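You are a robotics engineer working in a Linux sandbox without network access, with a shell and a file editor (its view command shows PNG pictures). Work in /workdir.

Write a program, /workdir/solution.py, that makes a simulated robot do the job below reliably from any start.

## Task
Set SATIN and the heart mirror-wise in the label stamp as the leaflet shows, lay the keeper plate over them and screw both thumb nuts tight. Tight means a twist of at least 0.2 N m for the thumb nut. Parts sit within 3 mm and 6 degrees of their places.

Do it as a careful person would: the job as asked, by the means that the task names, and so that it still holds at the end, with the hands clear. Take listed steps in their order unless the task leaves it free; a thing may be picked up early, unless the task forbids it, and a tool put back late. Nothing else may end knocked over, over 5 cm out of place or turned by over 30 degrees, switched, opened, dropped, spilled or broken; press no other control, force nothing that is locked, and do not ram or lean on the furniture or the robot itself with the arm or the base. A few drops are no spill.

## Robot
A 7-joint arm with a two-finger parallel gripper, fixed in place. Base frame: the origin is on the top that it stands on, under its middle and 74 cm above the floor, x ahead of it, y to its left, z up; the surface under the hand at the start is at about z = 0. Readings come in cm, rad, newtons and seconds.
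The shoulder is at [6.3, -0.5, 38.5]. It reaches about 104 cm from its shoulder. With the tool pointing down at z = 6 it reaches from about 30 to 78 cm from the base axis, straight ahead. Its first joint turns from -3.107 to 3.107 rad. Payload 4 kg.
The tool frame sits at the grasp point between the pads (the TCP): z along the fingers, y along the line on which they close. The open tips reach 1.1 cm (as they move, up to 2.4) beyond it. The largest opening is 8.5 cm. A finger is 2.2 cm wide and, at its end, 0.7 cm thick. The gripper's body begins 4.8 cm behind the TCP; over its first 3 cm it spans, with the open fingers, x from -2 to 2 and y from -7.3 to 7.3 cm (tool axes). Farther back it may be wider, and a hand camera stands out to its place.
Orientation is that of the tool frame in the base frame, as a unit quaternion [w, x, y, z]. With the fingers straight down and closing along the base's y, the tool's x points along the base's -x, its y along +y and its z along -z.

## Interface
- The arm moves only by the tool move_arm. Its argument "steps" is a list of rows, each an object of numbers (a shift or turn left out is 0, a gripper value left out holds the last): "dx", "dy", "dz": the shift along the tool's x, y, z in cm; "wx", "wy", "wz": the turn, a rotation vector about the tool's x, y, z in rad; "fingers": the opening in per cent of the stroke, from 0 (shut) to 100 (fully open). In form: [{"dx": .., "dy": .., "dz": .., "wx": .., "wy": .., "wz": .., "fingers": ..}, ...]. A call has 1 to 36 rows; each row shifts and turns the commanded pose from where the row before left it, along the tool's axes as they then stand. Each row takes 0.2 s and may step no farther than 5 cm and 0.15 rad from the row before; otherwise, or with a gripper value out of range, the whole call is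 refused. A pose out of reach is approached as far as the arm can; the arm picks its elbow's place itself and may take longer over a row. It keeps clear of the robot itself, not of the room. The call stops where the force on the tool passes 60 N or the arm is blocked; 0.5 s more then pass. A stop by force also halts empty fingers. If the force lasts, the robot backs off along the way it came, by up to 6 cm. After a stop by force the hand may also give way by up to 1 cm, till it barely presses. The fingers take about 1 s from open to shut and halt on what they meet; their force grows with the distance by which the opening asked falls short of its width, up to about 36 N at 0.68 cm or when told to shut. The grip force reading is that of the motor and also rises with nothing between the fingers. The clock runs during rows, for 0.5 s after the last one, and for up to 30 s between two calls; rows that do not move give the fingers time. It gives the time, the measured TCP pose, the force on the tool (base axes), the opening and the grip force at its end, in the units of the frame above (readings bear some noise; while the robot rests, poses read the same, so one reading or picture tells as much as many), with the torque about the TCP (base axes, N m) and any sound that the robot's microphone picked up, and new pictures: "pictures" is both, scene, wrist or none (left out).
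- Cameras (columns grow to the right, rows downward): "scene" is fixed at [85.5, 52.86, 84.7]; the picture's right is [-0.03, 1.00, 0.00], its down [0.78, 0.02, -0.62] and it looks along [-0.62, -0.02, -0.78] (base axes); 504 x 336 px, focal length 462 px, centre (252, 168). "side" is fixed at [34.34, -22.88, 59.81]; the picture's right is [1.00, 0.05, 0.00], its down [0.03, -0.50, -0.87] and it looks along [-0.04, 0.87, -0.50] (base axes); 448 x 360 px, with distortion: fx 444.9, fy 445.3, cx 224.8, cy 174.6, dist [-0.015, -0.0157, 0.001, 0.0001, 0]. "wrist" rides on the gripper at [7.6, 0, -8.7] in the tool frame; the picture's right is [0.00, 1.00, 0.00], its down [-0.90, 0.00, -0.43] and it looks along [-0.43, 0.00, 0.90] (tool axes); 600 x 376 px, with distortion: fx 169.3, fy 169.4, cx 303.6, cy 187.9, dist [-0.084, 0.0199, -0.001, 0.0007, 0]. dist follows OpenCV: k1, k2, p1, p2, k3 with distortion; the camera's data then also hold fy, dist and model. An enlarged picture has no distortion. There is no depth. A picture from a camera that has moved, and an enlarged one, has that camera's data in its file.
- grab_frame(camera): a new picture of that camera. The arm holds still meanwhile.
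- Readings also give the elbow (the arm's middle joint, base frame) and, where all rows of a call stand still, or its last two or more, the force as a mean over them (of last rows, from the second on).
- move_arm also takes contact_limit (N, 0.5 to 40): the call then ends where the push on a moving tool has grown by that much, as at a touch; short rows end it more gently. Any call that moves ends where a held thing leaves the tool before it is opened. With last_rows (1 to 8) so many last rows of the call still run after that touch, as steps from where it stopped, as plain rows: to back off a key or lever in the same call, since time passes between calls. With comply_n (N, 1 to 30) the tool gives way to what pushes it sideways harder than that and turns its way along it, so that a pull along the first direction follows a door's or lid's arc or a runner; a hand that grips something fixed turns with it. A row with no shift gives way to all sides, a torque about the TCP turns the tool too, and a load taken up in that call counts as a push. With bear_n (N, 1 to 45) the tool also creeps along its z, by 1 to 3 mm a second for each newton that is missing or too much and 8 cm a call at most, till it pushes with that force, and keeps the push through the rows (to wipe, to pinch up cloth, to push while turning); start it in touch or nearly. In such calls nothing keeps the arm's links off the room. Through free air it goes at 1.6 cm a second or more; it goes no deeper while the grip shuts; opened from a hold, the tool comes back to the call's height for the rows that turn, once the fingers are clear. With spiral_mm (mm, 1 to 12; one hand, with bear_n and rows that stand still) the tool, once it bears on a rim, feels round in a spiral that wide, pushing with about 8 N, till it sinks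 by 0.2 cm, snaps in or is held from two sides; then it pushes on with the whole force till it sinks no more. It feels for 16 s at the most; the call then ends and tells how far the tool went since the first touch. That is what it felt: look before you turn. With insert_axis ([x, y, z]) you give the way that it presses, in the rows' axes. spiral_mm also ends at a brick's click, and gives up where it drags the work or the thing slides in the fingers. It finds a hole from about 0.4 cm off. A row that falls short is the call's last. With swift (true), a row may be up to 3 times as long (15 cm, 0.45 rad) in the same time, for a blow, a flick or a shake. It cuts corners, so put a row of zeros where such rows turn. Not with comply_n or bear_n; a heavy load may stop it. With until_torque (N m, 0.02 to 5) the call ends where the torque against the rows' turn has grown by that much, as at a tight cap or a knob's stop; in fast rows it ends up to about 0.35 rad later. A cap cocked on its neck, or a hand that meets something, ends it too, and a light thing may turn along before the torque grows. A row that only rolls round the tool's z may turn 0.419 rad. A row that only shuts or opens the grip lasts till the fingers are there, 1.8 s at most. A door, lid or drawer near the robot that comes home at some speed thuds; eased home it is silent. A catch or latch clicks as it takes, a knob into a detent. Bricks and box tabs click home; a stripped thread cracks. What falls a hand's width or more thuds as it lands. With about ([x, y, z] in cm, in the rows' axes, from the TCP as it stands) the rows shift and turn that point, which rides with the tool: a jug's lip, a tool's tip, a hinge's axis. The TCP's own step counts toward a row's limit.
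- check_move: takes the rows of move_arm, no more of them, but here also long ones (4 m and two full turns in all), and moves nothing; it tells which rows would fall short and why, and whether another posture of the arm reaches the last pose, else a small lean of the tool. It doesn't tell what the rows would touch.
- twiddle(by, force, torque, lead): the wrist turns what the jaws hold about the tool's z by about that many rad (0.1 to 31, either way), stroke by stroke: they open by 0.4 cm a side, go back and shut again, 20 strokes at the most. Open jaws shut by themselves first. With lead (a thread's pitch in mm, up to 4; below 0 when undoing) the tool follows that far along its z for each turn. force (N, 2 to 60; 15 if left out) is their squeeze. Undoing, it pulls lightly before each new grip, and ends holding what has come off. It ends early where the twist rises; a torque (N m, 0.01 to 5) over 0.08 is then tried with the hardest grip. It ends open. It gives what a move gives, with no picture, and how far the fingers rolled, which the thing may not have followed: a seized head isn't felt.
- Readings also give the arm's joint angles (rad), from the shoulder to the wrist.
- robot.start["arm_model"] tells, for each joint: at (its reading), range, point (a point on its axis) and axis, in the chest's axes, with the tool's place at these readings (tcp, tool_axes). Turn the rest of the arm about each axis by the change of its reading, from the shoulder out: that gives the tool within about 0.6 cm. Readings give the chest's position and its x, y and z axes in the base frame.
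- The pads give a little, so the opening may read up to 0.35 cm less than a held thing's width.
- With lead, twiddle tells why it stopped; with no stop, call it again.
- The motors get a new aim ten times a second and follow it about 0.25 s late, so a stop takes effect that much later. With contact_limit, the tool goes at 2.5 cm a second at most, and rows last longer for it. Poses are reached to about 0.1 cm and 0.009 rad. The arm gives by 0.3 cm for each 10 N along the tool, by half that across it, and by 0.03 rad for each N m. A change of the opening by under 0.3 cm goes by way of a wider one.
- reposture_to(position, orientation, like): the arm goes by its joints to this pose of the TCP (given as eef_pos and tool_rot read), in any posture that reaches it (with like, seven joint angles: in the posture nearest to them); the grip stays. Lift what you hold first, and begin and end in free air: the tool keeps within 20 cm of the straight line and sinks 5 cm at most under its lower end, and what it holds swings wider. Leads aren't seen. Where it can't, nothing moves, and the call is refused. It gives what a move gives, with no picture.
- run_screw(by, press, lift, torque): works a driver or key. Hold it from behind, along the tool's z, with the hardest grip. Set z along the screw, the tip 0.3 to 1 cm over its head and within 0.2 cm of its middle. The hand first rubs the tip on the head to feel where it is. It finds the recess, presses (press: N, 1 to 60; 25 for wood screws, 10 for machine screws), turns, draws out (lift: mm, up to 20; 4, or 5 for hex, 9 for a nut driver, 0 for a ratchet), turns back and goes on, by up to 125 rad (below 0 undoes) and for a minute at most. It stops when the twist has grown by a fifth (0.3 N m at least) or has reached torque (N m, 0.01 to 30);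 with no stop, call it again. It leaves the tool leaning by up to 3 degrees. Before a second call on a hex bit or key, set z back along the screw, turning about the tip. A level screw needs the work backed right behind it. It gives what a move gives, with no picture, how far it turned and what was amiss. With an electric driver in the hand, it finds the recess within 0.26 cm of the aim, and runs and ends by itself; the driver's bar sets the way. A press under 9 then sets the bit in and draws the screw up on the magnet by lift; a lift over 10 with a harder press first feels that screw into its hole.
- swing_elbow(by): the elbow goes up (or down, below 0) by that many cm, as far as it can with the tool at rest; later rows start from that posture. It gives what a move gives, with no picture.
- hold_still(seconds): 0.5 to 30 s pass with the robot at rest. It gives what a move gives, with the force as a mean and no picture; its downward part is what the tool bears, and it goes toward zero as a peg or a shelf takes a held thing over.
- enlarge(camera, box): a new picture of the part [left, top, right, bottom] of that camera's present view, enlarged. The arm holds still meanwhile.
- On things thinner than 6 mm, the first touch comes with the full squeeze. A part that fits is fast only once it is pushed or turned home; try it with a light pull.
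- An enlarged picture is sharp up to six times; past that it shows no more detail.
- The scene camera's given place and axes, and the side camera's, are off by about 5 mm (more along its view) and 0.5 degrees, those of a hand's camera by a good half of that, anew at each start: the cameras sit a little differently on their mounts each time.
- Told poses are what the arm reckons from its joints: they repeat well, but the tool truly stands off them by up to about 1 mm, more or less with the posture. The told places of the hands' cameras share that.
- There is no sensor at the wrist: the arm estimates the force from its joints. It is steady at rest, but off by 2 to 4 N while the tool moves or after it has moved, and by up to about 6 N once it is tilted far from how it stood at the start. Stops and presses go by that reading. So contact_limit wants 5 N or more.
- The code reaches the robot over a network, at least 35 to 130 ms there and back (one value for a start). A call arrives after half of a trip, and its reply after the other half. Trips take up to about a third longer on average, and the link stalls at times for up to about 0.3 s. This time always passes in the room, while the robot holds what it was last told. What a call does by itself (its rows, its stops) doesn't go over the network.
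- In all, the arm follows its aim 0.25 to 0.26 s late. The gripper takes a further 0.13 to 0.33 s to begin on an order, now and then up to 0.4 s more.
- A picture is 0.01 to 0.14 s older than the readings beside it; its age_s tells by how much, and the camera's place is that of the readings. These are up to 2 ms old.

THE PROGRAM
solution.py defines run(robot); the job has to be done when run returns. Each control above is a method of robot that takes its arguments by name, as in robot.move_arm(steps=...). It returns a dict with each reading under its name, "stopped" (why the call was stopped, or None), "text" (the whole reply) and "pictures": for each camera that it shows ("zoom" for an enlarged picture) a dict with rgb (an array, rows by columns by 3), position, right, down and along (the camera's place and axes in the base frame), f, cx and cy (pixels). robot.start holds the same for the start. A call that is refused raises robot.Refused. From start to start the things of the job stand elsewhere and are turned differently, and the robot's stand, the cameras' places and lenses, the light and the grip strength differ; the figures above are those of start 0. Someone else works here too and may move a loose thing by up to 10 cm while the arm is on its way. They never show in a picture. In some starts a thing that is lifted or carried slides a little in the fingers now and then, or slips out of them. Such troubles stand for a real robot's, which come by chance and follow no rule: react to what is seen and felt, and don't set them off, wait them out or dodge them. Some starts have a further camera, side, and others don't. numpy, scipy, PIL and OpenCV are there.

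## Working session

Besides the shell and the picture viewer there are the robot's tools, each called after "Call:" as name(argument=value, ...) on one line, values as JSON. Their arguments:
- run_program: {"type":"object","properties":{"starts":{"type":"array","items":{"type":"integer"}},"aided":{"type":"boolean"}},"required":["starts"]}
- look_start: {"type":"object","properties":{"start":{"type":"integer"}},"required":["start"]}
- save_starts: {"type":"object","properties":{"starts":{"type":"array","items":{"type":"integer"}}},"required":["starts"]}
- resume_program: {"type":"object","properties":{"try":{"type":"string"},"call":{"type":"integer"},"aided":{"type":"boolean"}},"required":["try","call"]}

Start 0 reads:
clock: 0.0
eef_pos: [44.44, 31.25, 27.64]
tool_rot: [0.0, 0.0, 1.0, 0.0]
force: [0.0, 0.0, 0.0]
torque: [0.0, 0.0, 0.0]
grip_width: 8.51
grasp_force: 0.0
joint angles: [0.532, 0.574, -0.236, 1.525, 0.145, 1.059, 2.339]
elbow: [25.8, 11.0, 73.9]
chest position: [-0.01, -0.04, 38.47]
chest axes: [[1.0, -0.0002, 0.0], [0.0002, 1.0, 0.0], [0.0, 0.0, 1.0]]
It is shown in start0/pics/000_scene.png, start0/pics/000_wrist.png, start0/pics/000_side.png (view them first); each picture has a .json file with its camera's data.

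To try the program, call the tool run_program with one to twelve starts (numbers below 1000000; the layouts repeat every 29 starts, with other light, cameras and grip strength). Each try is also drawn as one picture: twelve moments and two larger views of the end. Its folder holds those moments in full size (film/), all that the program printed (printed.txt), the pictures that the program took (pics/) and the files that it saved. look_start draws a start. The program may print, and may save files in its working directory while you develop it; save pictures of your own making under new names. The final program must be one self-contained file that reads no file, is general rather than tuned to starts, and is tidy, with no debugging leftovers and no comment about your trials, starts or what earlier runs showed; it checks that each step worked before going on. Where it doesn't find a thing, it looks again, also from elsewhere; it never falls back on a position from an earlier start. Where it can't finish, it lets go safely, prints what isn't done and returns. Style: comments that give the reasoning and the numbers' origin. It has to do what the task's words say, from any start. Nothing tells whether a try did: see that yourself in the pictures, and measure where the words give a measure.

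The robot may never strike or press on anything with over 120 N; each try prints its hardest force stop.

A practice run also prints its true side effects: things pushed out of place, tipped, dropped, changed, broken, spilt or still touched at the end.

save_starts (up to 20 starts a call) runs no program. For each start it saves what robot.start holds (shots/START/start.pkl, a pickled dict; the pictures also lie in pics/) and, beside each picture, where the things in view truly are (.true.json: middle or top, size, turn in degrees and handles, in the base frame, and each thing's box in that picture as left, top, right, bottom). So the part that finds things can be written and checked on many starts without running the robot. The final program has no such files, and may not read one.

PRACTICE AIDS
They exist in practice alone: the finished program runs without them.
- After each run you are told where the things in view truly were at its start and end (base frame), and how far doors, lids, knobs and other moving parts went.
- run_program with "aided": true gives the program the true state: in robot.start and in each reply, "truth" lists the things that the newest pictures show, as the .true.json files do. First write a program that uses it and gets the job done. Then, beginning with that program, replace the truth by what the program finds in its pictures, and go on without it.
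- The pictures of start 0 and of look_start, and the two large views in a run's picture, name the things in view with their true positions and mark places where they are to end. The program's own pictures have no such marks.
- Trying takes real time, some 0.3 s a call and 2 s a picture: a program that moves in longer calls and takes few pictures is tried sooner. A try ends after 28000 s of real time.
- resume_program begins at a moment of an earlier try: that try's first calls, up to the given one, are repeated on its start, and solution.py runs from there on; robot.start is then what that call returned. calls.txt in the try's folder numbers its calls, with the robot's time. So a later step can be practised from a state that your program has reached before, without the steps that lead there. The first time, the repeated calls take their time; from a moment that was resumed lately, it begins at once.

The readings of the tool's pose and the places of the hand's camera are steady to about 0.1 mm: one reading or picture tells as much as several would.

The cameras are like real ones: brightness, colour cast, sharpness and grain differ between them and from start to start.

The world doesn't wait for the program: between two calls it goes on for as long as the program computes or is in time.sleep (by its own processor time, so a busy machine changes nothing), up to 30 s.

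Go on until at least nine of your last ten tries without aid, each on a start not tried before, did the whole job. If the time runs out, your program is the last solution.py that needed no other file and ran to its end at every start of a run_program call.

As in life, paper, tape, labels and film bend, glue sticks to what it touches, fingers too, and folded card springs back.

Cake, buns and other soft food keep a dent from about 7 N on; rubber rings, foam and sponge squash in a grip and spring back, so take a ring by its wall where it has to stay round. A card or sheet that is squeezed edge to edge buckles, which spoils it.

```bash
cd /workdir; ls -laR . | head -50; cat start0/pics/*.json; nproc; free -g; python3 -c "import cv2, scipy, numpy; print(cv2.__version__, scipy.__version__, numpy.__version__)"; pip list 2>/dev/null
```

```text
.:
total 16
drwxr-xr-x  4 agent agent 4096 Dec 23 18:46 .
drwxr-xr-x 22 root  root  4096 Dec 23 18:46 ..
drwxr-xr-x  2 agent agent 4096 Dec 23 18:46 pics
drwxr-xr-x  3 agent agent 4096 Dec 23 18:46 start0

./pics:
total 8
drwxr-xr-x 2 agent agent 4096 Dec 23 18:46 .
drwxr-xr-x 4 agent agent 4096 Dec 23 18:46 ..

./start0:
total 12
drwxr-xr-x 3 agent agent 4096 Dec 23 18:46 .
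drwxr-xr-x 4 agent agent 4096 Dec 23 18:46 ..
drwxr-xr-x 2 agent agent 4096 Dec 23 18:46 pics

./start0/pics:
total 896
drwxr-xr-x 2 agent agent   4096 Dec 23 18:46 .
drwxr-xr-x 3 agent agent   4096 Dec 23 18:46 ..
-rw-r--r-- 1 agent agent    193 Jan  1  1970 000_scene.json
-rw-r--r-- 1 agent agent 309837 Jan  1  1970 000_scene.png
-rw-r--r-- 1 agent agent    272 Jan  1  1970 000_side.json
-rw-r--r-- 1 agent agent 244445 Jan  1  1970 000_side.png
-rw-r--r-- 1 agent agent    267 Jan  1  1970 000_wrist.json
-rw-r--r-- 1 agent agent 338290 Jan  1  1970 000_wrist.png
{"position": [85.5, 52.86, 84.7], "right": [-0.0309, 0.9995, 0.0], "down": [0.7837, 0.0242, -0.6206], "along": [-0.6203, -0.0192, -0.7841], "f": 461.6, "cx": 252.0, "cy": 168.0, "age_s": 0.129}{"position": [34.34, -22.88, 59.81], "right": [0.9987, 0.0517, 0.0], "down": [0.0257, -0.4965, -0.8676], "along": [-0.0449, 0.8665, -0.4972], "f": 444.9, "cx": 224.8, "cy": 174.6, "fy": 445.3, "dist": [-0.015, -0.0157, 0.001, 0.0001, 0], "model": "radial", "age_s": 0.135}{"position": [36.98, 31.18, 36.37], "right": [0.0, 1.0, -0.0009], "down": [0.9027, 0.0003, 0.4302], "along": [0.4302, -0.0008, -0.9027], "f": 169.3, "cx": 303.6, "cy": 187.9, "fy": 169.4, "dist": [-0.084, 0.0199, -0.001, 0.0007, 0], "model": "radial", "age_s": 0.128}2
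               total        used        free      shared  buff/cache   available
Mem:               3           0           3           0           0           3
Swap:              0           0           0
4.12.0 1.16.1 2.3.5
```

View /workdir/start0/pics/000_scene.png

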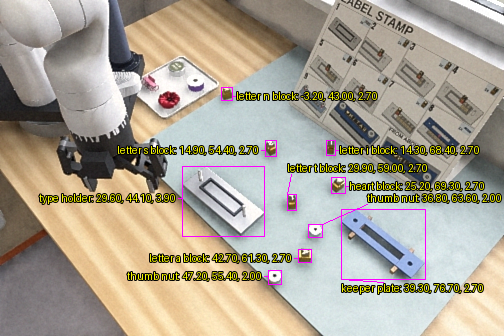

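View /workdir/start0/pics/000_wrist.png

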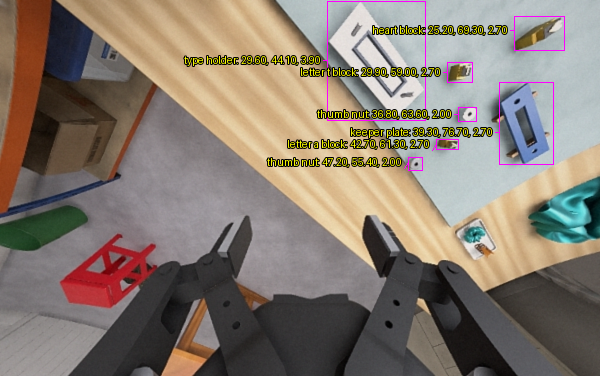

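View /workdir/start0/pics/000_side.png

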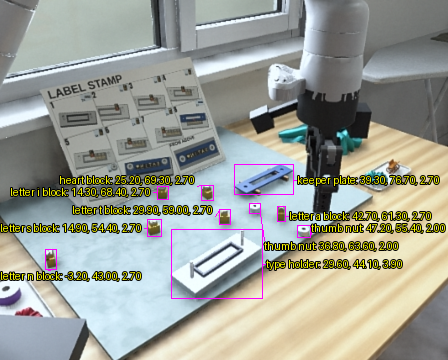

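Call:
save_starts(starts=[0,1,2,3,4,5,6,7,8,9,10,11,12,13,14,15,16,17,18,19])

```text
shots/0: start.pkl, pics/000_scene.true.json, pics/000_wrist.true.json, pics/000_side.true.json
shots/1: start.pkl, pics/000_scene.true.json, pics/000_wrist.true.json, pics/000_side.true.json
shots/2: start.pkl, pics/000_scene.true.json, pics/000_wrist.true.json, pics/000_side.true.json
shots/3: start.pkl, pics/000_scene.true.json, pics/000_wrist.true.json, pics/000_side.true.json
shots/4: start.pkl, pics/000_scene.true.json, pics/000_wrist.true.json, pics/000_side.true.json
shots/5: start.pkl, pics/000_scene.true.json, pics/000_wrist.true.json, pics/000_side.true.json
shots/6: start.pkl, pics/000_scene.true.json, pics/000_wrist.true.json, pics/000_side.true.json
shots/7: start.pkl, pics/000_scene.true.json, pics/000_wrist.true.json, pics/000_side.true.json
shots/8: start.pkl, pics/000_scene.true.json, pics/000_wrist.true.json, pics/000_side.true.json
shots/9: start.pkl, pics/000_scene.true.json, pics/000_wrist.true.json, pics/000_side.true.json
shots/10: start.pkl, pics/000_scene.true.json, pics/000_wrist.true.json, pics/000_side.true.json
shots/11: start.pkl, pics/000_scene.true.json, pics/000_wrist.true.json, pics/000_side.true.json
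shots/12: start.pkl, pics/000_scene.true.json, pics/000_wrist.true.json, pics/000_side.true.json
shots/13: start.pkl, pics/000_scene.true.json, pics/000_wrist.true.json, pics/000_side.true.json
shots/14: start.pkl, pics/000_scene.true.json, pics/000_wrist.true.json, pics/000_side.true.json
shots/15: start.pkl, pics/000_scene.true.json, pics/000_wrist.true.json, pics/000_side.true.json
shots/16: start.pkl, pics/000_scene.true.json, pics/000_wrist.true.json, pics/000_side.true.json
shots/17: start.pkl, pics/000_scene.true.json, pics/000_wrist.true.json, pics/000_side.true.json
shots/18: start.pkl, pics/000_scene.true.json, pics/000_wrist.true.json, pics/000_side.true.json
shots/19: start.pkl, pics/000_scene.true.json, pics/000_wrist.true.json, pics/000_side.true.json
```

Call:
look_start(start=1)

```text
clock: 0.0
eef_pos: [51.98, -16.09, 36.45]
tool_rot: [0.002, 0.0, 1.0, -0.001]
force: [0.0, 0.0, 0.0]
torque: [0.0, 0.0, 0.0]
grip_width: 8.52
grasp_force: 0.0
joint angles: [0.176, 0.543, 0.859, 1.426, -0.414, 1.356, -2.443]
elbow: [27.89, 3.11, 74.3]
chest position: [0.02, 0.01, 38.48]
chest axes: [[1.0, 0.0002, 0.0], [-0.0002, 1.0, 0.0], [0.0, 0.0, 1.0]]
pictures: runs/002_start1/pics/000_scene.png, runs/002_start1/pics/000_wrist.png, runs/002_start1/pics/000_side.png
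```

Call:
save_starts(starts=[20,21,22,23,24,25,26,27,28,29,30,31,32,33,34,35,36,37,38,39])

```text
shots/20: start.pkl, pics/000_scene.true.json, pics/000_wrist.true.json, pics/000_side.true.json
shots/21: start.pkl, pics/000_scene.true.json, pics/000_wrist.true.json, pics/000_side.true.json
shots/22: start.pkl, pics/000_scene.true.json, pics/000_wrist.true.json, pics/000_side.true.json
shots/23: start.pkl, pics/000_scene.true.json, pics/000_wrist.true.json, pics/000_side.true.json
shots/24: start.pkl, pics/000_scene.true.json, pics/000_wrist.true.json, pics/000_side.true.json
shots/25: start.pkl, pics/000_scene.true.json, pics/000_wrist.true.json, pics/000_side.true.json
shots/26: start.pkl, pics/000_scene.true.json, pics/000_wrist.true.json, pics/000_side.true.json
shots/27: start.pkl, pics/000_scene.true.json, pics/000_wrist.true.json, pics/000_side.true.json
shots/28: start.pkl, pics/000_scene.true.json, pics/000_wrist.true.json, pics/000_side.true.json
shots/29: start.pkl, pics/000_scene.true.json, pics/000_wrist.true.json, pics/000_side.true.json
shots/30: start.pkl, pics/000_scene.true.json, pics/000_wrist.true.json, pics/000_side.true.json
shots/31: start.pkl, pics/000_scene.true.json, pics/000_wrist.true.json, pics/000_side.true.json
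shots/32: start.pkl, pics/000_scene.true.json, pics/000_wrist.true.json, pics/000_side.true.json
shots/33: start.pkl, pics/000_scene.true.json, pics/000_wrist.true.json, pics/000_side.true.json
shots/34: start.pkl, pics/000_scene.true.json, pics/000_wrist.true.json, pics/000_side.true.json
shots/35: start.pkl, pics/000_scene.true.json, pics/000_wrist.true.json, pics/000_side.true.json
shots/36: start.pkl, pics/000_scene.true.json, pics/000_wrist.true.json, pics/000_side.true.json
shots/37: start.pkl, pics/000_scene.true.json, pics/000_wrist.true.json, pics/000_side.true.json
shots/38: start.pkl, pics/000_scene.true.json, pics/000_wrist.true.json, pics/000_side.true.json
shots/39: start.pkl, pics/000_scene.true.json, pics/000_wrist.true.json, pics/000_side.true.json
```

```bash
cd /workdir; ls shots/0 shots/0/pics; cat shots/0/pics/000_scene.true.json; python3 -c "
import pickle
s=pickle.load(open('shots/0/start.pkl','rb'))
for k,v in s.items():
    if k=='pictures':
        for c,p in v.items():
            print(c,{a:(b if a!='rgb' else b.shape) for a,b in p.items()})
    else: print(k,repr(v))
"
```

```text
shots/0:
pics
start.pkl

shots/0/pics:
000_scene.json
000_scene.png
000_scene.true.json
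000_side.json
000_side.png
000_side.true.json
000_wrist.json
000_wrist.png
000_wrist.true.json
{"time_s": 0.0, "things": [{"name": "type holder", "centre": [29.6, 44.1, 3.9], "size": [18.0, 7.0, 5.4], "yaw": -132.0, "tilt": 0, "foot_top_z": [1.2, 6.6], "box": [182, 166, 264, 236]}, {"name": "letter s block", "centre": [14.9, 54.4, 2.7], "size": [1.6, 2.4, 3.0], "yaw": 123.0, "tilt": 0, "foot_top_z": [1.2, 4.3], "box": [265, 140, 276, 156]}, {"name": "letter a block", "centre": [42.7, 61.3, 2.7], "size": [1.6, 2.4, 3.0], "yaw": -1.0, "tilt": 0, "foot_top_z": [1.2, 4.3], "box": [298, 249, 311, 262]}, {"name": "letter t block", "centre": [29.9, 59.0, 2.7], "size": [1.6, 2.4, 3.0], "yaw": 96.0, "tilt": 0, "foot_top_z": [1.2, 4.3], "box": [287, 194, 296, 210]}, {"name": "letter i block", "centre": [14.3, 68.4, 2.7], "size": [1.6, 2.4, 3.0], "yaw": 89.0, "tilt": 0, "foot_top_z": [1.2, 4.3], "box": [326, 140, 335, 155]}, {"name": "letter n block", "centre": [-3.2, 43.0, 2.7], "size": [1.6, 2.4, 3.0], "yaw": -155.0, "tilt": 0, "foot_top_z": [1.2, 4.3], "box": [221, 87, 232, 100]}, {"name": "heart block", "centre": [25.2, 69.3, 2.7], "size": [1.6, 2.4, 3.0], "yaw": 41.0, "tilt": 0, "foot_top_z": [1.2, 4.3], "box": [331, 177, 345, 193]}, {"name": "keeper plate", "centre": [39.3, 76.7, 2.7], "size": [17.2, 4.6, 0.5], "yaw": 45.0, "tilt": 0, "foot_top_z": [2.4, 2.9], "box": [341, 209, 425, 279]}, {"name": "thumb nut", "centre": [36.8, 63.6, 2.0], "size": [2.6, 2.6, 1.6], "yaw": 99.0, "tilt": 0, "foot_top_z": [1.2, 2.8], "box": [308, 224, 322, 237]}, {"name": "thumb nut", "centre": [47.2, 55.4, 2.0], "size": [2.6, 2.6, 1.6], "yaw": 60.0, "tilt": 0, "foot_top_z": [1.2, 2.8], "box": [268, 270, 281, 284]}]}stopped None
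text 'clock: 0.0\neef_pos: [44.44, 31.25, 27.64]\ntool_rot: [0.0, 0.0, 1.0, 0.0]\nforce: [0.0, 0.0, 0.0]\ntorque: [0.0, 0.0, 0.0]\ngrip_width: 8.51\ngrasp_force: 0.0\njoint angles: [0.532, 0.574, -0.236, 1.525, 0.145, 1.059, 2.339]\nelbow: [25.8, 11.0, 73.9]\nchest position: [-0.01, -0.04, 38.47]\nchest axes: [[1.0, -0.0002, 0.0], [0.0002, 1.0, 0.0], [0.0, 0.0, 1.0]]'
clock 0.0
eef_pos [44.44, 31.25, 27.64]
tool_rot [0.0, 0.0, 1.0, 0.0]
force [0.0, 0.0, 0.0]
torque [0.0, 0.0, 0.0]
grip_width 8.51
grasp_force 0.0
joint angles [0.532, 0.574, -0.236, 1.525, 0.145, 1.059, 2.339]
elbow [25.8, 11.0, 73.9]
chest position [-0.01, -0.04, 38.47]
chest axes [[1.0, -0.0002, 0.0], [0.0002, 1.0, 0.0], [0.0, 0.0, 1.0]]
scene {'position': array([85.5 , 52.86, 84.7 ]), 'right': array([-0.0309,  0.9995,  0.    ]), 'down': array([ 0.7837,  0.0242, -0.6206]), 'along': array([-0.6203, -0.0192, -0.7841]), 'f': 461.6, 'cx': 252.0, 'cy': 168.0, 'age_s': 0.129, 'rgb': (336, 504, 3)}
wrist {'position': array([36.98, 31.18, 36.37]), 'right': array([ 0.e+00,  1.e+00, -9.e-04]), 'down': array([9.027e-01, 3.000e-04, 4.302e-01]), 'along': array([ 4.302e-01, -8.000e-04, -9.027e-01]), 'f': 169.3, 'cx': 303.6, 'cy': 187.9, 'fy': 169.4, 'dist': array([-0.084 ,  0.0199, -0.001 ,  0.0007,  0.    ]), 'model': 'radial', 'age_s': 0.128, 'rgb': (376, 600, 3)}
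side {'position': array([ 34.34, -22.88,  59.81]), 'right': array([0.9987, 0.0517, 0.    ]), 'down': array([ 0.0257, -0.4965, -0.8676]), 'along': array([-0.0449,  0.8665, -0.4972]), 'f': 444.9, 'cx': 224.8, 'cy': 174.6, 'fy': 445.3, 'dist': array([-0.015 , -0.0157,  0.001 ,  0.0001,  0.    ]), 'model': 'radial', 'age_s': 0.135, 'rgb': (360, 448, 3)}
arm_model {'at': [0.5325, 0.57352, -0.23475, 1.52612, 0.14521, 1.05907, 2.33926], 'range': [[-3.05433, 3.05433], [-2.19911, 2.19911], [-3.05433, 3.05433], [0.03491, 2.53073], [-3.05433, 3.05433], [-2.04204, 2.04204], [-3.05433, 3.05433]], 'point': [[6.0, 0.0, -12.83], [6.27, -0.46, 0.0], [16.43, 4.78, 17.68], [25.84, 11.05, 35.43], [38.05, 24.59, 25.3], [44.46, 31.24, 20.12], [44.45, 31.26, 3.37]], 'axis': [[0.0, 0.0, 1.0], [-0.5077, 0.8615, 0.0], [-0.4675, -0.2755, -0.84], [-0.6622, 0.7387, 0.1263], [-0.606, -0.6269, 0.4896], [-0.7189, 0.6951, 0.0001], [0.0001, -0.0001, 1.0]], 'slides': [False, False, False, False, False, False, False], 'tcp': [44.44, 31.26, -10.83], 'tool_axes': [[-1.0, 0.0, 0.0001], [0.0, 1.0, 0.0001], [-0.0001, 0.0001, -1.0]]}
```

```bash
cd /workdir; mkdir -p dev; cat > dev/mosaic.py <<'E'
import pickle,cv2,numpy as np,sys,json,glob
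def sheet(ids,cam,out):
    ims=[]
    for i in ids:
        s=pickle.load(open(f'shots/{i}/start.pkl','rb'))
        im=s['pictures'][cam]['rgb'][:,:,::-1].copy()
        cv2.putText(im,str(i),(5,20),0,0.7,(0,0,255),2)
        h,w=im.shape[:2]
        c=np.zeros((376,600 if cam=='wrist' else 504,3),np.uint8); c[:min(h,376),:min(w,c.shape[1])]=im[:376,:c.shape[1]]
        ims.append(c)
    while len(ims)%3: ims.append(ims[0]*0)
    cv2.imwrite(out,np.vstack([np.hstack(ims[i:i+3]) for i in range(0,len(ims),3)]))
sheet(range(0,12),'scene','dev/m0.png');sheet(range(12,24),'scene','dev/m1.png');sheet(range(24,36),'scene','dev/m2.png')
for i in range(40):
    s=pickle.load(open(f'shots/{i}/start.pkl','rb'))
    print(i,s['eef_pos'],s['joint angles'],[(c,p['rgb'].shape,p['f']) for c,p in s['pictures'].items()], s['pictures']['scene']['position'])
E
python3 dev/mosaic.py
```

```text
0 [44.44, 31.25, 27.64] [0.532, 0.574, -0.236, 1.525, 0.145, 1.059, 2.339] [('scene', (336, 504, 3), 461.6), ('wrist', (376, 600, 3), 169.3), ('side', (360, 448, 3), 444.9)] [85.5  52.86 84.7 ]
1 [51.98, -16.09, 36.45] [0.176, 0.543, 0.859, 1.426, -0.414, 1.356, -2.443] [('scene', (336, 504, 3), 461.6), ('wrist', (376, 600, 3), 169.3), ('side', (360, 448, 3), 410.8)] [ 96.98 100.15  84.64]
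2 [48.1, 22.74, 34.63] [0.154, 0.511, -0.541, 1.456, 0.269, 1.25, 2.417] [('scene', (336, 504, 3), 422.2), ('wrist', (376, 600, 3), 169.3), ('side', (360, 448, 3), 484.1)] [77.44 68.24 83.07]
3 [42.39, 36.06, 32.46] [0.834, 0.545, 0.091, 1.388, -0.051, 1.213, 2.403] [('scene', (336, 504, 3), 461.6), ('wrist', (376, 600, 3), 169.3), ('side', (360, 448, 3), 481.7)] [104.    -1.82  88.45]
4 [19.46, 37.15, 35.33] [1.157, 0.264, -0.079, 1.73, 0.023, 1.148, 1.897] [('scene', (336, 504, 3), 328.0), ('wrist', (376, 600, 3), 169.3), ('side', (360, 448, 3), 484.1)] [ 15.38 -27.53  83.96]
5 [54.13, 5.12, 29.86] [-0.476, 0.738, -1.038, 1.518, 0.654, 1.26, 2.492] [('scene', (336, 504, 3), 423.3), ('wrist', (376, 600, 3), 169.3), ('side', (360, 448, 3), 484.1)] [63.15 77.89 72.86]
6 [52.88, -29.27, 28.42] [-0.298, 0.7, 0.487, 1.304, -0.328, 1.216, -2.34] [('scene', (336, 504, 3), 461.6), ('wrist', (376, 600, 3), 169.3), ('side', (360, 448, 3), 396.0)] [ 57.35 103.65  93.2 ]
7 [38.25, 36.36, 28.51] [0.745, 0.536, -0.152, 1.55, 0.089, 1.063, 2.224] [('scene', (336, 504, 3), 425.9), ('wrist', (376, 600, 3), 169.3), ('side', (360, 448, 3), 484.1)] [121.25   7.67  60.27]
8 [38.71, 38.07, 30.03] [0.78, 0.55, -0.124, 1.468, 0.072, 1.127, 2.224] [('scene', (336, 504, 3), 366.7), ('wrist', (376, 600, 3), 169.3), ('side', (360, 448, 3), 484.1)] [107.75 -10.79  68.95]
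9 [43.99, 22.58, 30.47] [0.202, 0.463, -0.48, 1.663, 0.236, 1.073, 2.389] [('scene', (336, 504, 3), 411.9), ('wrist', (376, 600, 3), 169.3), ('side', (360, 448, 3), 448.1)] [91.23 79.78 60.77]
10 [21.78, 38.25, 27.63] [1.087, 0.4, -0.12, 1.812, 0.058, 0.934, 1.908] [('scene', (336, 504, 3), 407.6), ('wrist', (376, 600, 3), 169.3), ('side', (360, 448, 3), 484.1)] [ 99.98 -25.43  84.01]
11 [47.67, 24.1, 36.37] [0.213, 0.496, -0.499, 1.408, 0.239, 1.299, 2.417] [('scene', (336, 504, 3), 417.7), ('wrist', (376, 600, 3), 169.3), ('side', (360, 448, 3), 484.1)] [78.59 81.4  80.28]
12 [46.22, 21.59, 25.85] [0.171, 0.557, -0.48, 1.686, 0.3, 0.972, 2.381] [('scene', (336, 504, 3), 434.3), ('wrist', (376, 600, 3), 169.3), ('side', (360, 448, 3), 382.1)] [70.67 74.86 60.56]
13 [48.62, 21.08, 31.58] [0.072, 0.552, -0.613, 1.522, 0.332, 1.175, 2.398] [('scene', (336, 504, 3), 461.6), ('wrist', (376, 600, 3), 169.3), ('side', (360, 448, 3), 390.6)] [141.6  -17.65 131.34]
14 [52.48, 14.09, 35.19] [-0.188, 0.595, -0.827, 1.412, 0.44, 1.323, 2.487] [('scene', (336, 504, 3), 461.6), ('wrist', (376, 600, 3), 169.3), ('side', (360, 448, 3), 484.1)] [49.79 77.75 73.61]
15 [26.29, 40.07, 31.13] [1.026, 0.426, -0.103, 1.637, 0.049, 1.082, 1.997] [('scene', (336, 504, 3), 461.6), ('wrist', (376, 600, 3), 169.3), ('side', (360, 448, 3), 427.5)] [ 72.15 115.07  82.1 ]
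16 [51.97, 9.02, 33.91] [-0.398, 0.637, -1.011, 1.497, 0.55, 1.311, 2.473] [('scene', (336, 504, 3), 399.8), ('wrist', (376, 600, 3), 169.3), ('side', (360, 448, 3), 412.6)] [108.99   5.05  75.46]
17 [40.9, 23.84, 27.58] [0.344, 0.442, -0.353, 1.777, 0.182, 0.956, 2.37] [('scene', (336, 504, 3), 461.6), ('wrist', (376, 600, 3), 169.3), ('side', (360, 448, 3), 484.1)] [105.43 -22.01  70.95]
18 [48.77, -23.82, 30.52] [-0.232, 0.531, 0.44, 1.52, -0.237, 1.145, -2.423] [('scene', (336, 504, 3), 461.6), ('wrist', (376, 600, 3), 169.3), ('side', (360, 448, 3), 484.1)] [ 49.15 -82.4   72.25]
19 [43.25, 31.55, 33.17] [0.574, 0.497, -0.197, 1.457, 0.101, 1.197, 2.356] [('scene', (336, 504, 3), 461.6), ('wrist', (376, 600, 3), 169.3), ('side', (360, 448, 3), 484.1)] [147.77 -14.29  81.9 ]
20 [53.89, -7.01, 32.14] [0.394, 0.595, 0.897, 1.522, -0.478, 1.258, -2.573] [('scene', (336, 504, 3), 423.2), ('wrist', (376, 600, 3), 169.3), ('side', (360, 448, 3), 484.1)] [86.43 79.95 69.32]
21 [25.8, 41.35, 34.95] [1.051, 0.407, -0.103, 1.532, 0.044, 1.204, 1.981] [('scene', (336, 504, 3), 424.4), ('wrist', (376, 600, 3), 169.3), ('side', (360, 448, 3), 419.7)] [105.82  -6.53  66.92]
22 [45.97, 1.32, 35.8] [-0.808, 0.641, -1.384, 1.681, 0.642, 1.372, 2.461] [('scene', (336, 504, 3), 461.6), ('wrist', (376, 600, 3), 169.3), ('side', (360, 448, 3), 436.8)] [ 2.57 -5.77 66.18]
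23 [44.49, 31.17, 27.65] [0.531, 0.574, -0.236, 1.525, 0.145, 1.059, 2.34] [('scene', (336, 504, 3), 391.6), ('wrist', (376, 600, 3), 169.3), ('side', (360, 448, 3), 445.1)] [89.26 94.12 64.47]
24 [45.15, 8.78, 36.4] [-0.368, 0.368, -0.805, 1.67, 0.279, 1.222, 2.642] [('scene', (336, 504, 3), 422.7), ('wrist', (376, 600, 3), 169.3), ('side', (360, 448, 3), 426.3)] [74.14 65.4  77.04]
25 [52.78, 4.32, 30.28] [-0.524, 0.724, -1.079, 1.559, 0.658, 1.264, 2.484] [('scene', (336, 504, 3), 386.2), ('wrist', (376, 600, 3), 169.3), ('side', (360, 448, 3), 461.1)] [120.08   2.96  71.32]
26 [48.68, 24.09, 35.32] [0.229, 0.517, -0.461, 1.4, 0.23, 1.279, 2.438] [('scene', (336, 504, 3), 410.0), ('wrist', (376, 600, 3), 169.3), ('side', (360, 448, 3), 465.9)] [ 4.42  1.86 84.87]
27 [46.74, -27.12, 36.41] [-0.374, 0.469, 0.344, 1.401, -0.159, 1.299, -2.414] [('scene', (336, 504, 3), 402.1), ('wrist', (376, 600, 3), 169.3), ('side', (360, 448, 3), 382.8)] [ 73.45 -82.45  70.26]
28 [53.76, 7.78, 27.5] [-0.382, 0.733, -0.944, 1.555, 0.627, 1.18, 2.457] [('scene', (336, 504, 3), 406.2), ('wrist', (376, 600, 3), 169.3), ('side', (360, 448, 3), 484.1)] [81.78 79.16 73.16]
29 [28.34, 41.93, 36.2] [1.025, 0.433, -0.082, 1.447, 0.037, 1.262, 2.032] [('scene', (336, 504, 3), 429.2), ('wrist', (376, 600, 3), 169.3), ('side', (360, 448, 3), 484.1)] [79.51 83.58 81.19]
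30 [26.37, 37.17, 31.46] [0.998, 0.368, -0.094, 1.716, 0.038, 1.061, 2.037] [('scene', (336, 504, 3), 382.8), ('wrist', (376, 600, 3), 169.3), ('side', (360, 448, 3), 477.7)] [ -8.73 -23.7   73.24]
31 [26.25, 37.81, 33.56] [1.018, 0.353, -0.079, 1.663, 0.028, 1.124, 2.039] [('scene', (336, 504, 3), 429.3), ('wrist', (376, 600, 3), 169.3), ('side', (360, 448, 3), 484.1)] [84.04 83.46 60.39]
32 [54.3, 14.25, 29.93] [-0.119, 0.654, -0.7, 1.447, 0.435, 1.197, 2.505] [('scene', (336, 504, 3), 461.6), ('wrist', (376, 600, 3), 169.3), ('side', (360, 448, 3), 484.1)] [104.57 -17.02  81.17]
33 [39.29, 37.56, 26.69] [0.81, 0.583, -0.052, 1.522, 0.033, 1.037, 2.271] [('scene', (336, 504, 3), 356.3), ('wrist', (376, 600, 3), 169.3), ('side', (360, 448, 3), 465.9)] [ 14.97 -45.29  65.01]
34 [32.55, 32.6, 28.25] [0.78, 0.405, -0.143, 1.782, 0.068, 0.96, 2.192] [('scene', (336, 504, 3), 456.0), ('wrist', (376, 600, 3), 169.3), ('side', (360, 448, 3), 390.0)] [55.7  79.12 72.88]
35 [51.64, 13.22, 29.97] [-0.253, 0.66, -0.897, 1.548, 0.539, 1.199, 2.4] [('scene', (336, 504, 3), 461.6), ('wrist', (376, 600, 3), 169.3), ('side', (360, 448, 3), 371.8)] [78.03 73.68 68.98]
36 [38.3, 30.98, 29.64] [0.658, 0.443, -0.148, 1.669, 0.073, 1.037, 2.311] [('scene', (336, 504, 3), 461.6), ('wrist', (376, 600, 3), 169.3), ('side', (360, 448, 3), 462.1)] [97.16  1.03 85.22]
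37 [28.36, 31.99, 28.23] [0.857, 0.344, -0.131, 1.876, 0.056, 0.923, 2.126] [('scene', (336, 504, 3), 396.1), ('wrist', (376, 600, 3), 169.3), ('side', (360, 448, 3), 484.1)] [ 95.56 -24.28  70.36]
38 [40.25, 33.8, 33.94] [0.679, 0.469, -0.148, 1.47, 0.072, 1.208, 2.302] [('scene', (336, 504, 3), 410.6), ('wrist', (376, 600, 3), 169.3), ('side', (360, 448, 3), 384.4)] [84.66 75.26 71.57]
39 [46.24, 14.49, 29.44] [-0.183, 0.518, -0.778, 1.723, 0.408, 1.07, 2.412] [('scene', (336, 504, 3), 367.6), ('wrist', (376, 600, 3), 169.3), ('side', (360, 448, 3), 484.1)] [113.56  -1.97  80.17]
```

View /workdir/dev/m0.png

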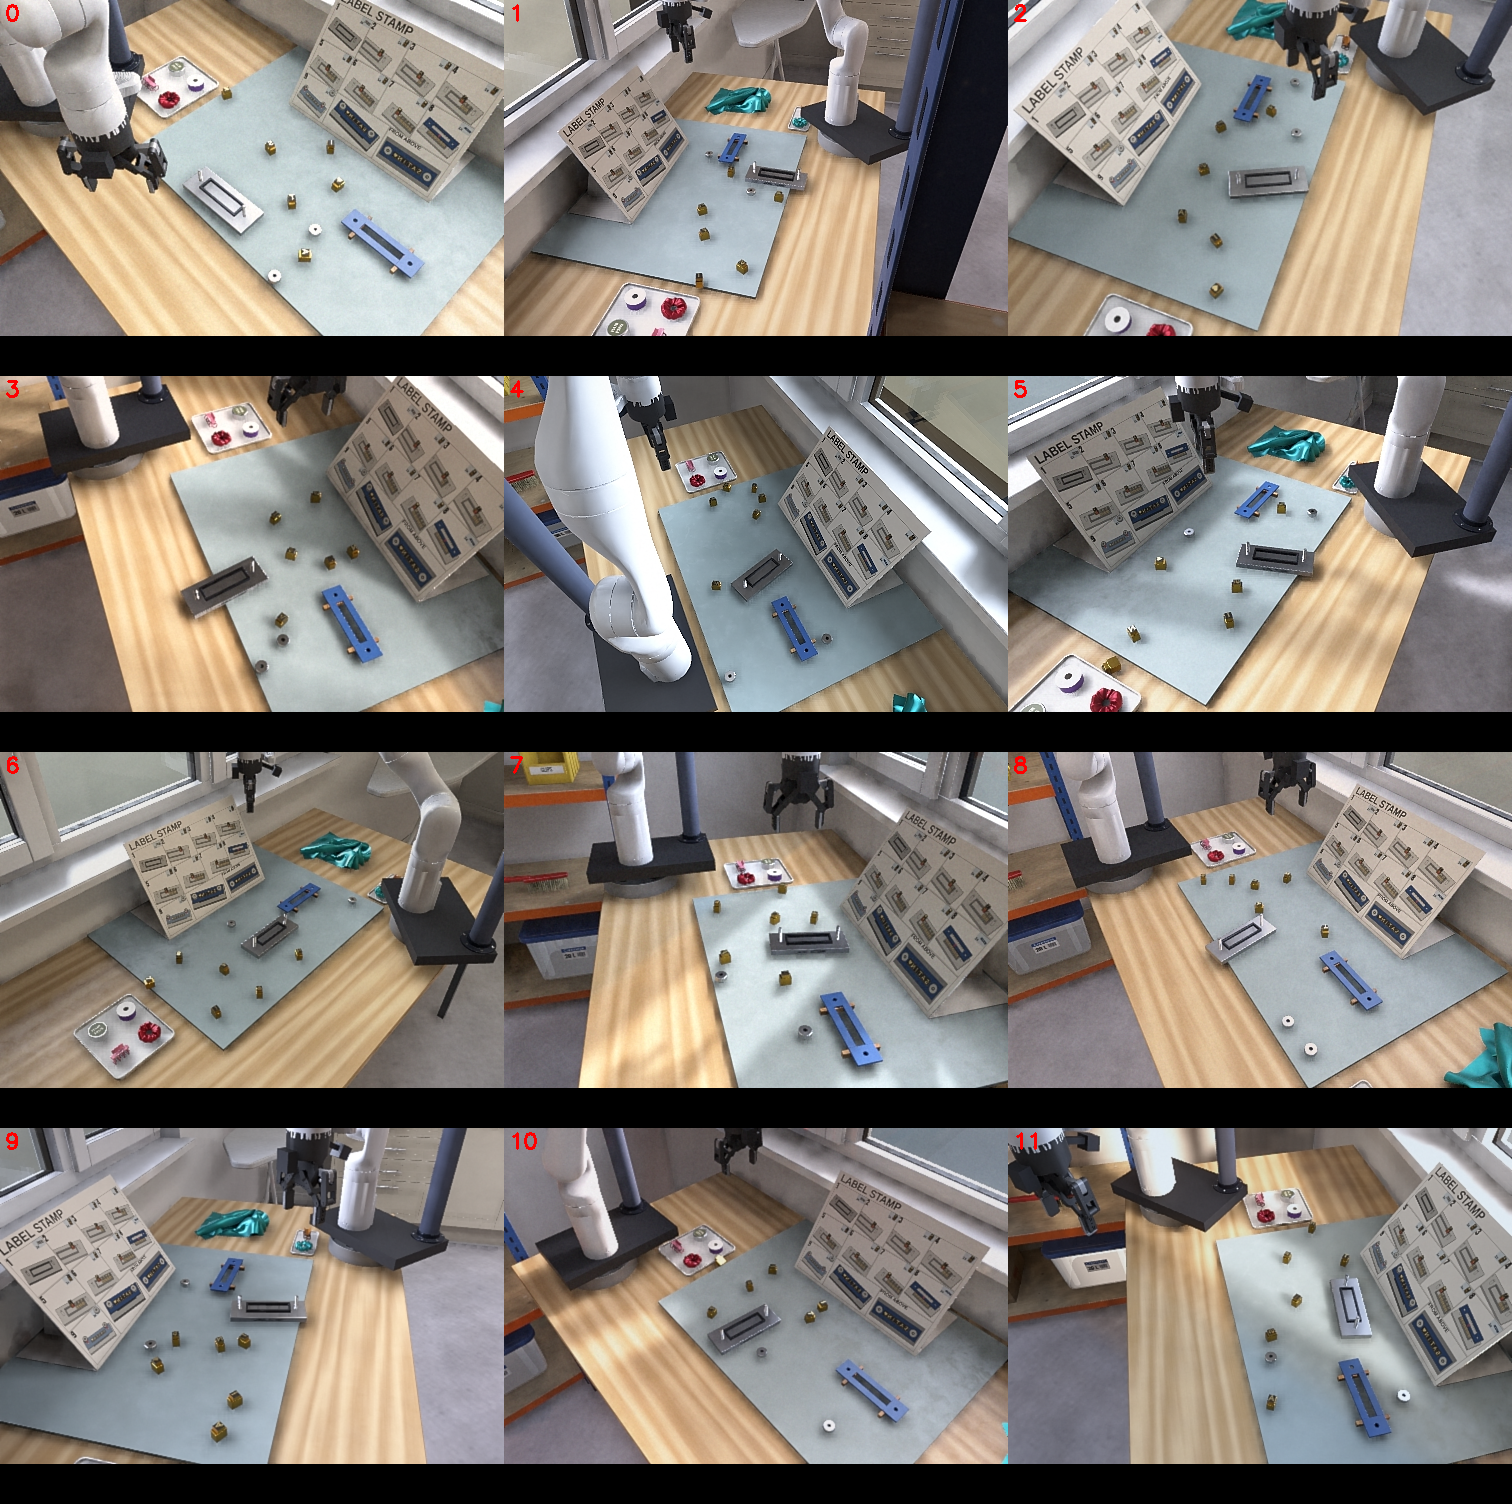

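View /workdir/dev/m1.png

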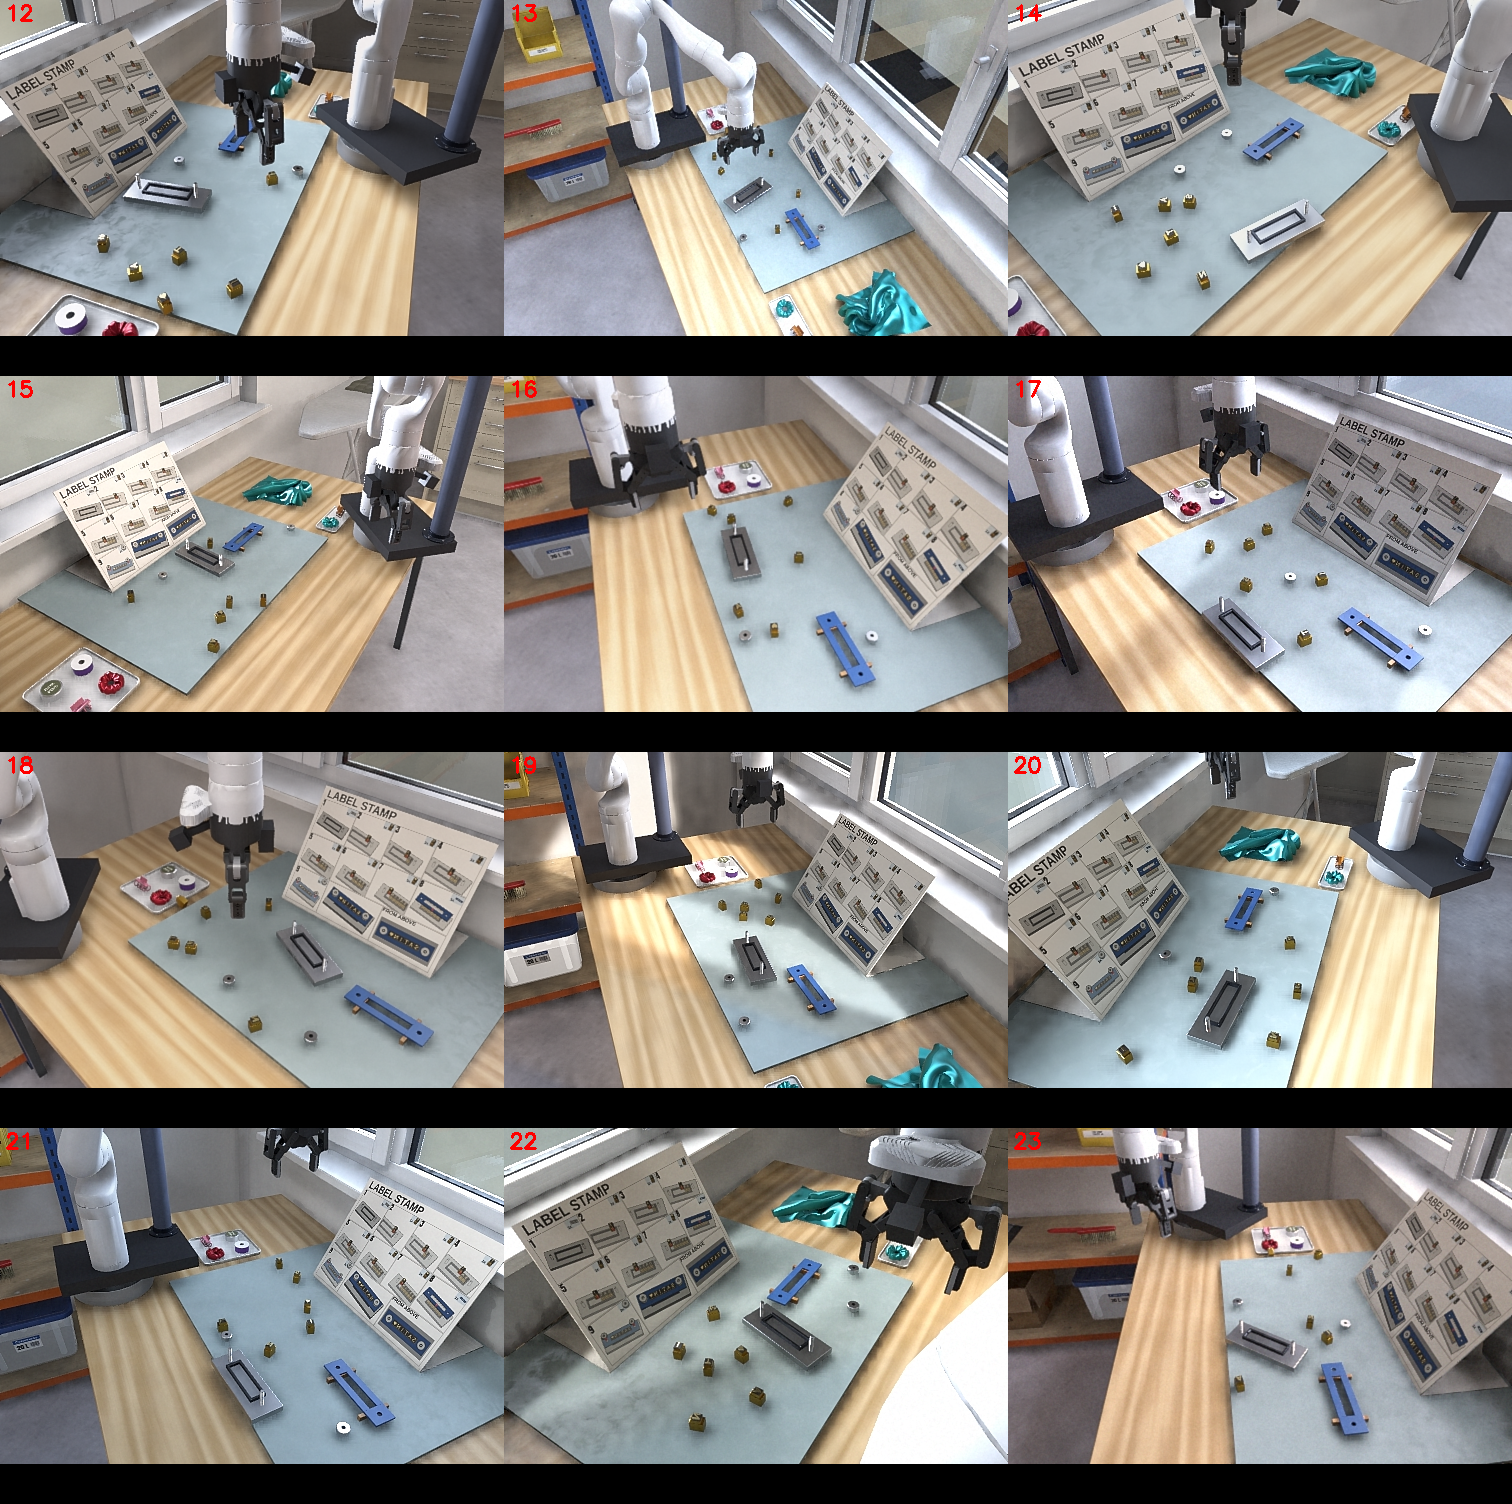

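```bash
cd /workdir; cat > dev/tr.py <<'E'
import json,glob,numpy as np
def truth(i):
    T={}
    nuts=[]
    for f in sorted(glob.glob(f'/workdir/shots/{i}/pics/*.true.json')):
        for t in json.load(open(f))['things']:
            if t['name']=='thumb nut':
                if not any(np.allclose(n['centre'],t['centre']) for n in nuts): nuts.append(t)
            else: T[t['name']]=t
    for k,n in enumerate(nuts): T[f'nut{k}']=n
    return T
if __name__=='__main__':
  for i in range(40):
    T=truth(i)
    s=''
    for n in ['type holder','keeper plate']+[f'letter {c} block' for c in 'satin']+['heart block','nut0','nut1']:
        if n in T:
            c=T[n]['centre']; s+=f"{n.replace('letter ','')[:2]}:{np.hypot(c[0],c[1]):.0f}/{np.degrees(np.arctan2(c[1],c[0])):.0f}/{T[n]['yaw']:.0f} "
        else: s+='-- '
    print(i,s,set(t['foot_top_z'][0] for t in T.values()),[k for k in T if 'block' not in k and 'nut' not in k and k not in('type holder','keeper plate')])
E
python3 dev/tr.py
```

```text
0 ty:53/56/-132 ke:86/63/45 s :56/75/123 a :75/55/-1 t :66/63/96 i :70/78/89 n :43/94/-155 he:74/70/41 nu:73/60/99 nu:73/50/60  {1.2, 2.4} []
1 ty:36/12/136 ke:41/-19/-135 s :70/29/-162 a :46/-2/133 t :61/9/-94 i :79/24/-26 n :43/22/41 he:67/17/82 nu:49/-17/31 nu:46/12/-46  {0.9, 1.2, 2.4, 0.0} ['stamp leaflet', 'stamp kit board']
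2 ty:57/21/160 ke:46/-7/-135 s :67/9/87 a :77/15/154 t :57/-0/100 i :76/23/-164 n :43/1/27 he:84/28/-67 nu:33/-11/23 nu:42/14/167  {0.0, 1.2, 2.4} ['stamp kit board']
3 ty:56/15/97 ke:80/26/-1 s :59/49/-25 a :70/18/-156 t :69/34/90 i :52/38/22 n :72/38/90 he:61/31/137 nu:75/11/159 nu:73/16/-38  {0.8, 1.2, 2.4, 0.0} ['stamp kit board', 'stamp leaflet']Traceback (most recent call last):
  File "/workdir/dev/tr.py", line 20, in <module>
    print(i,s,set(t['foot_top_z'][0] for t in T.values()),[k for k in T if 'block' not in k and 'nut' not in k and k not in('type holder','keeper plate')])
              ~~~^^^^^^^^^^^^^^^^^^^^^^^^^^^^^^^^^^^^^^^^
  File "/workdir/dev/tr.py", line 20, in <genexpr>
    print(i,s,set(t['foot_top_z'][0] for t in T.values()),[k for k in T if 'block' not in k and 'nut' not in k and k not in('type holder','keeper plate')])
                  ~^^^^^^^^^^^^^^
KeyError: 'foot_top_z'
```

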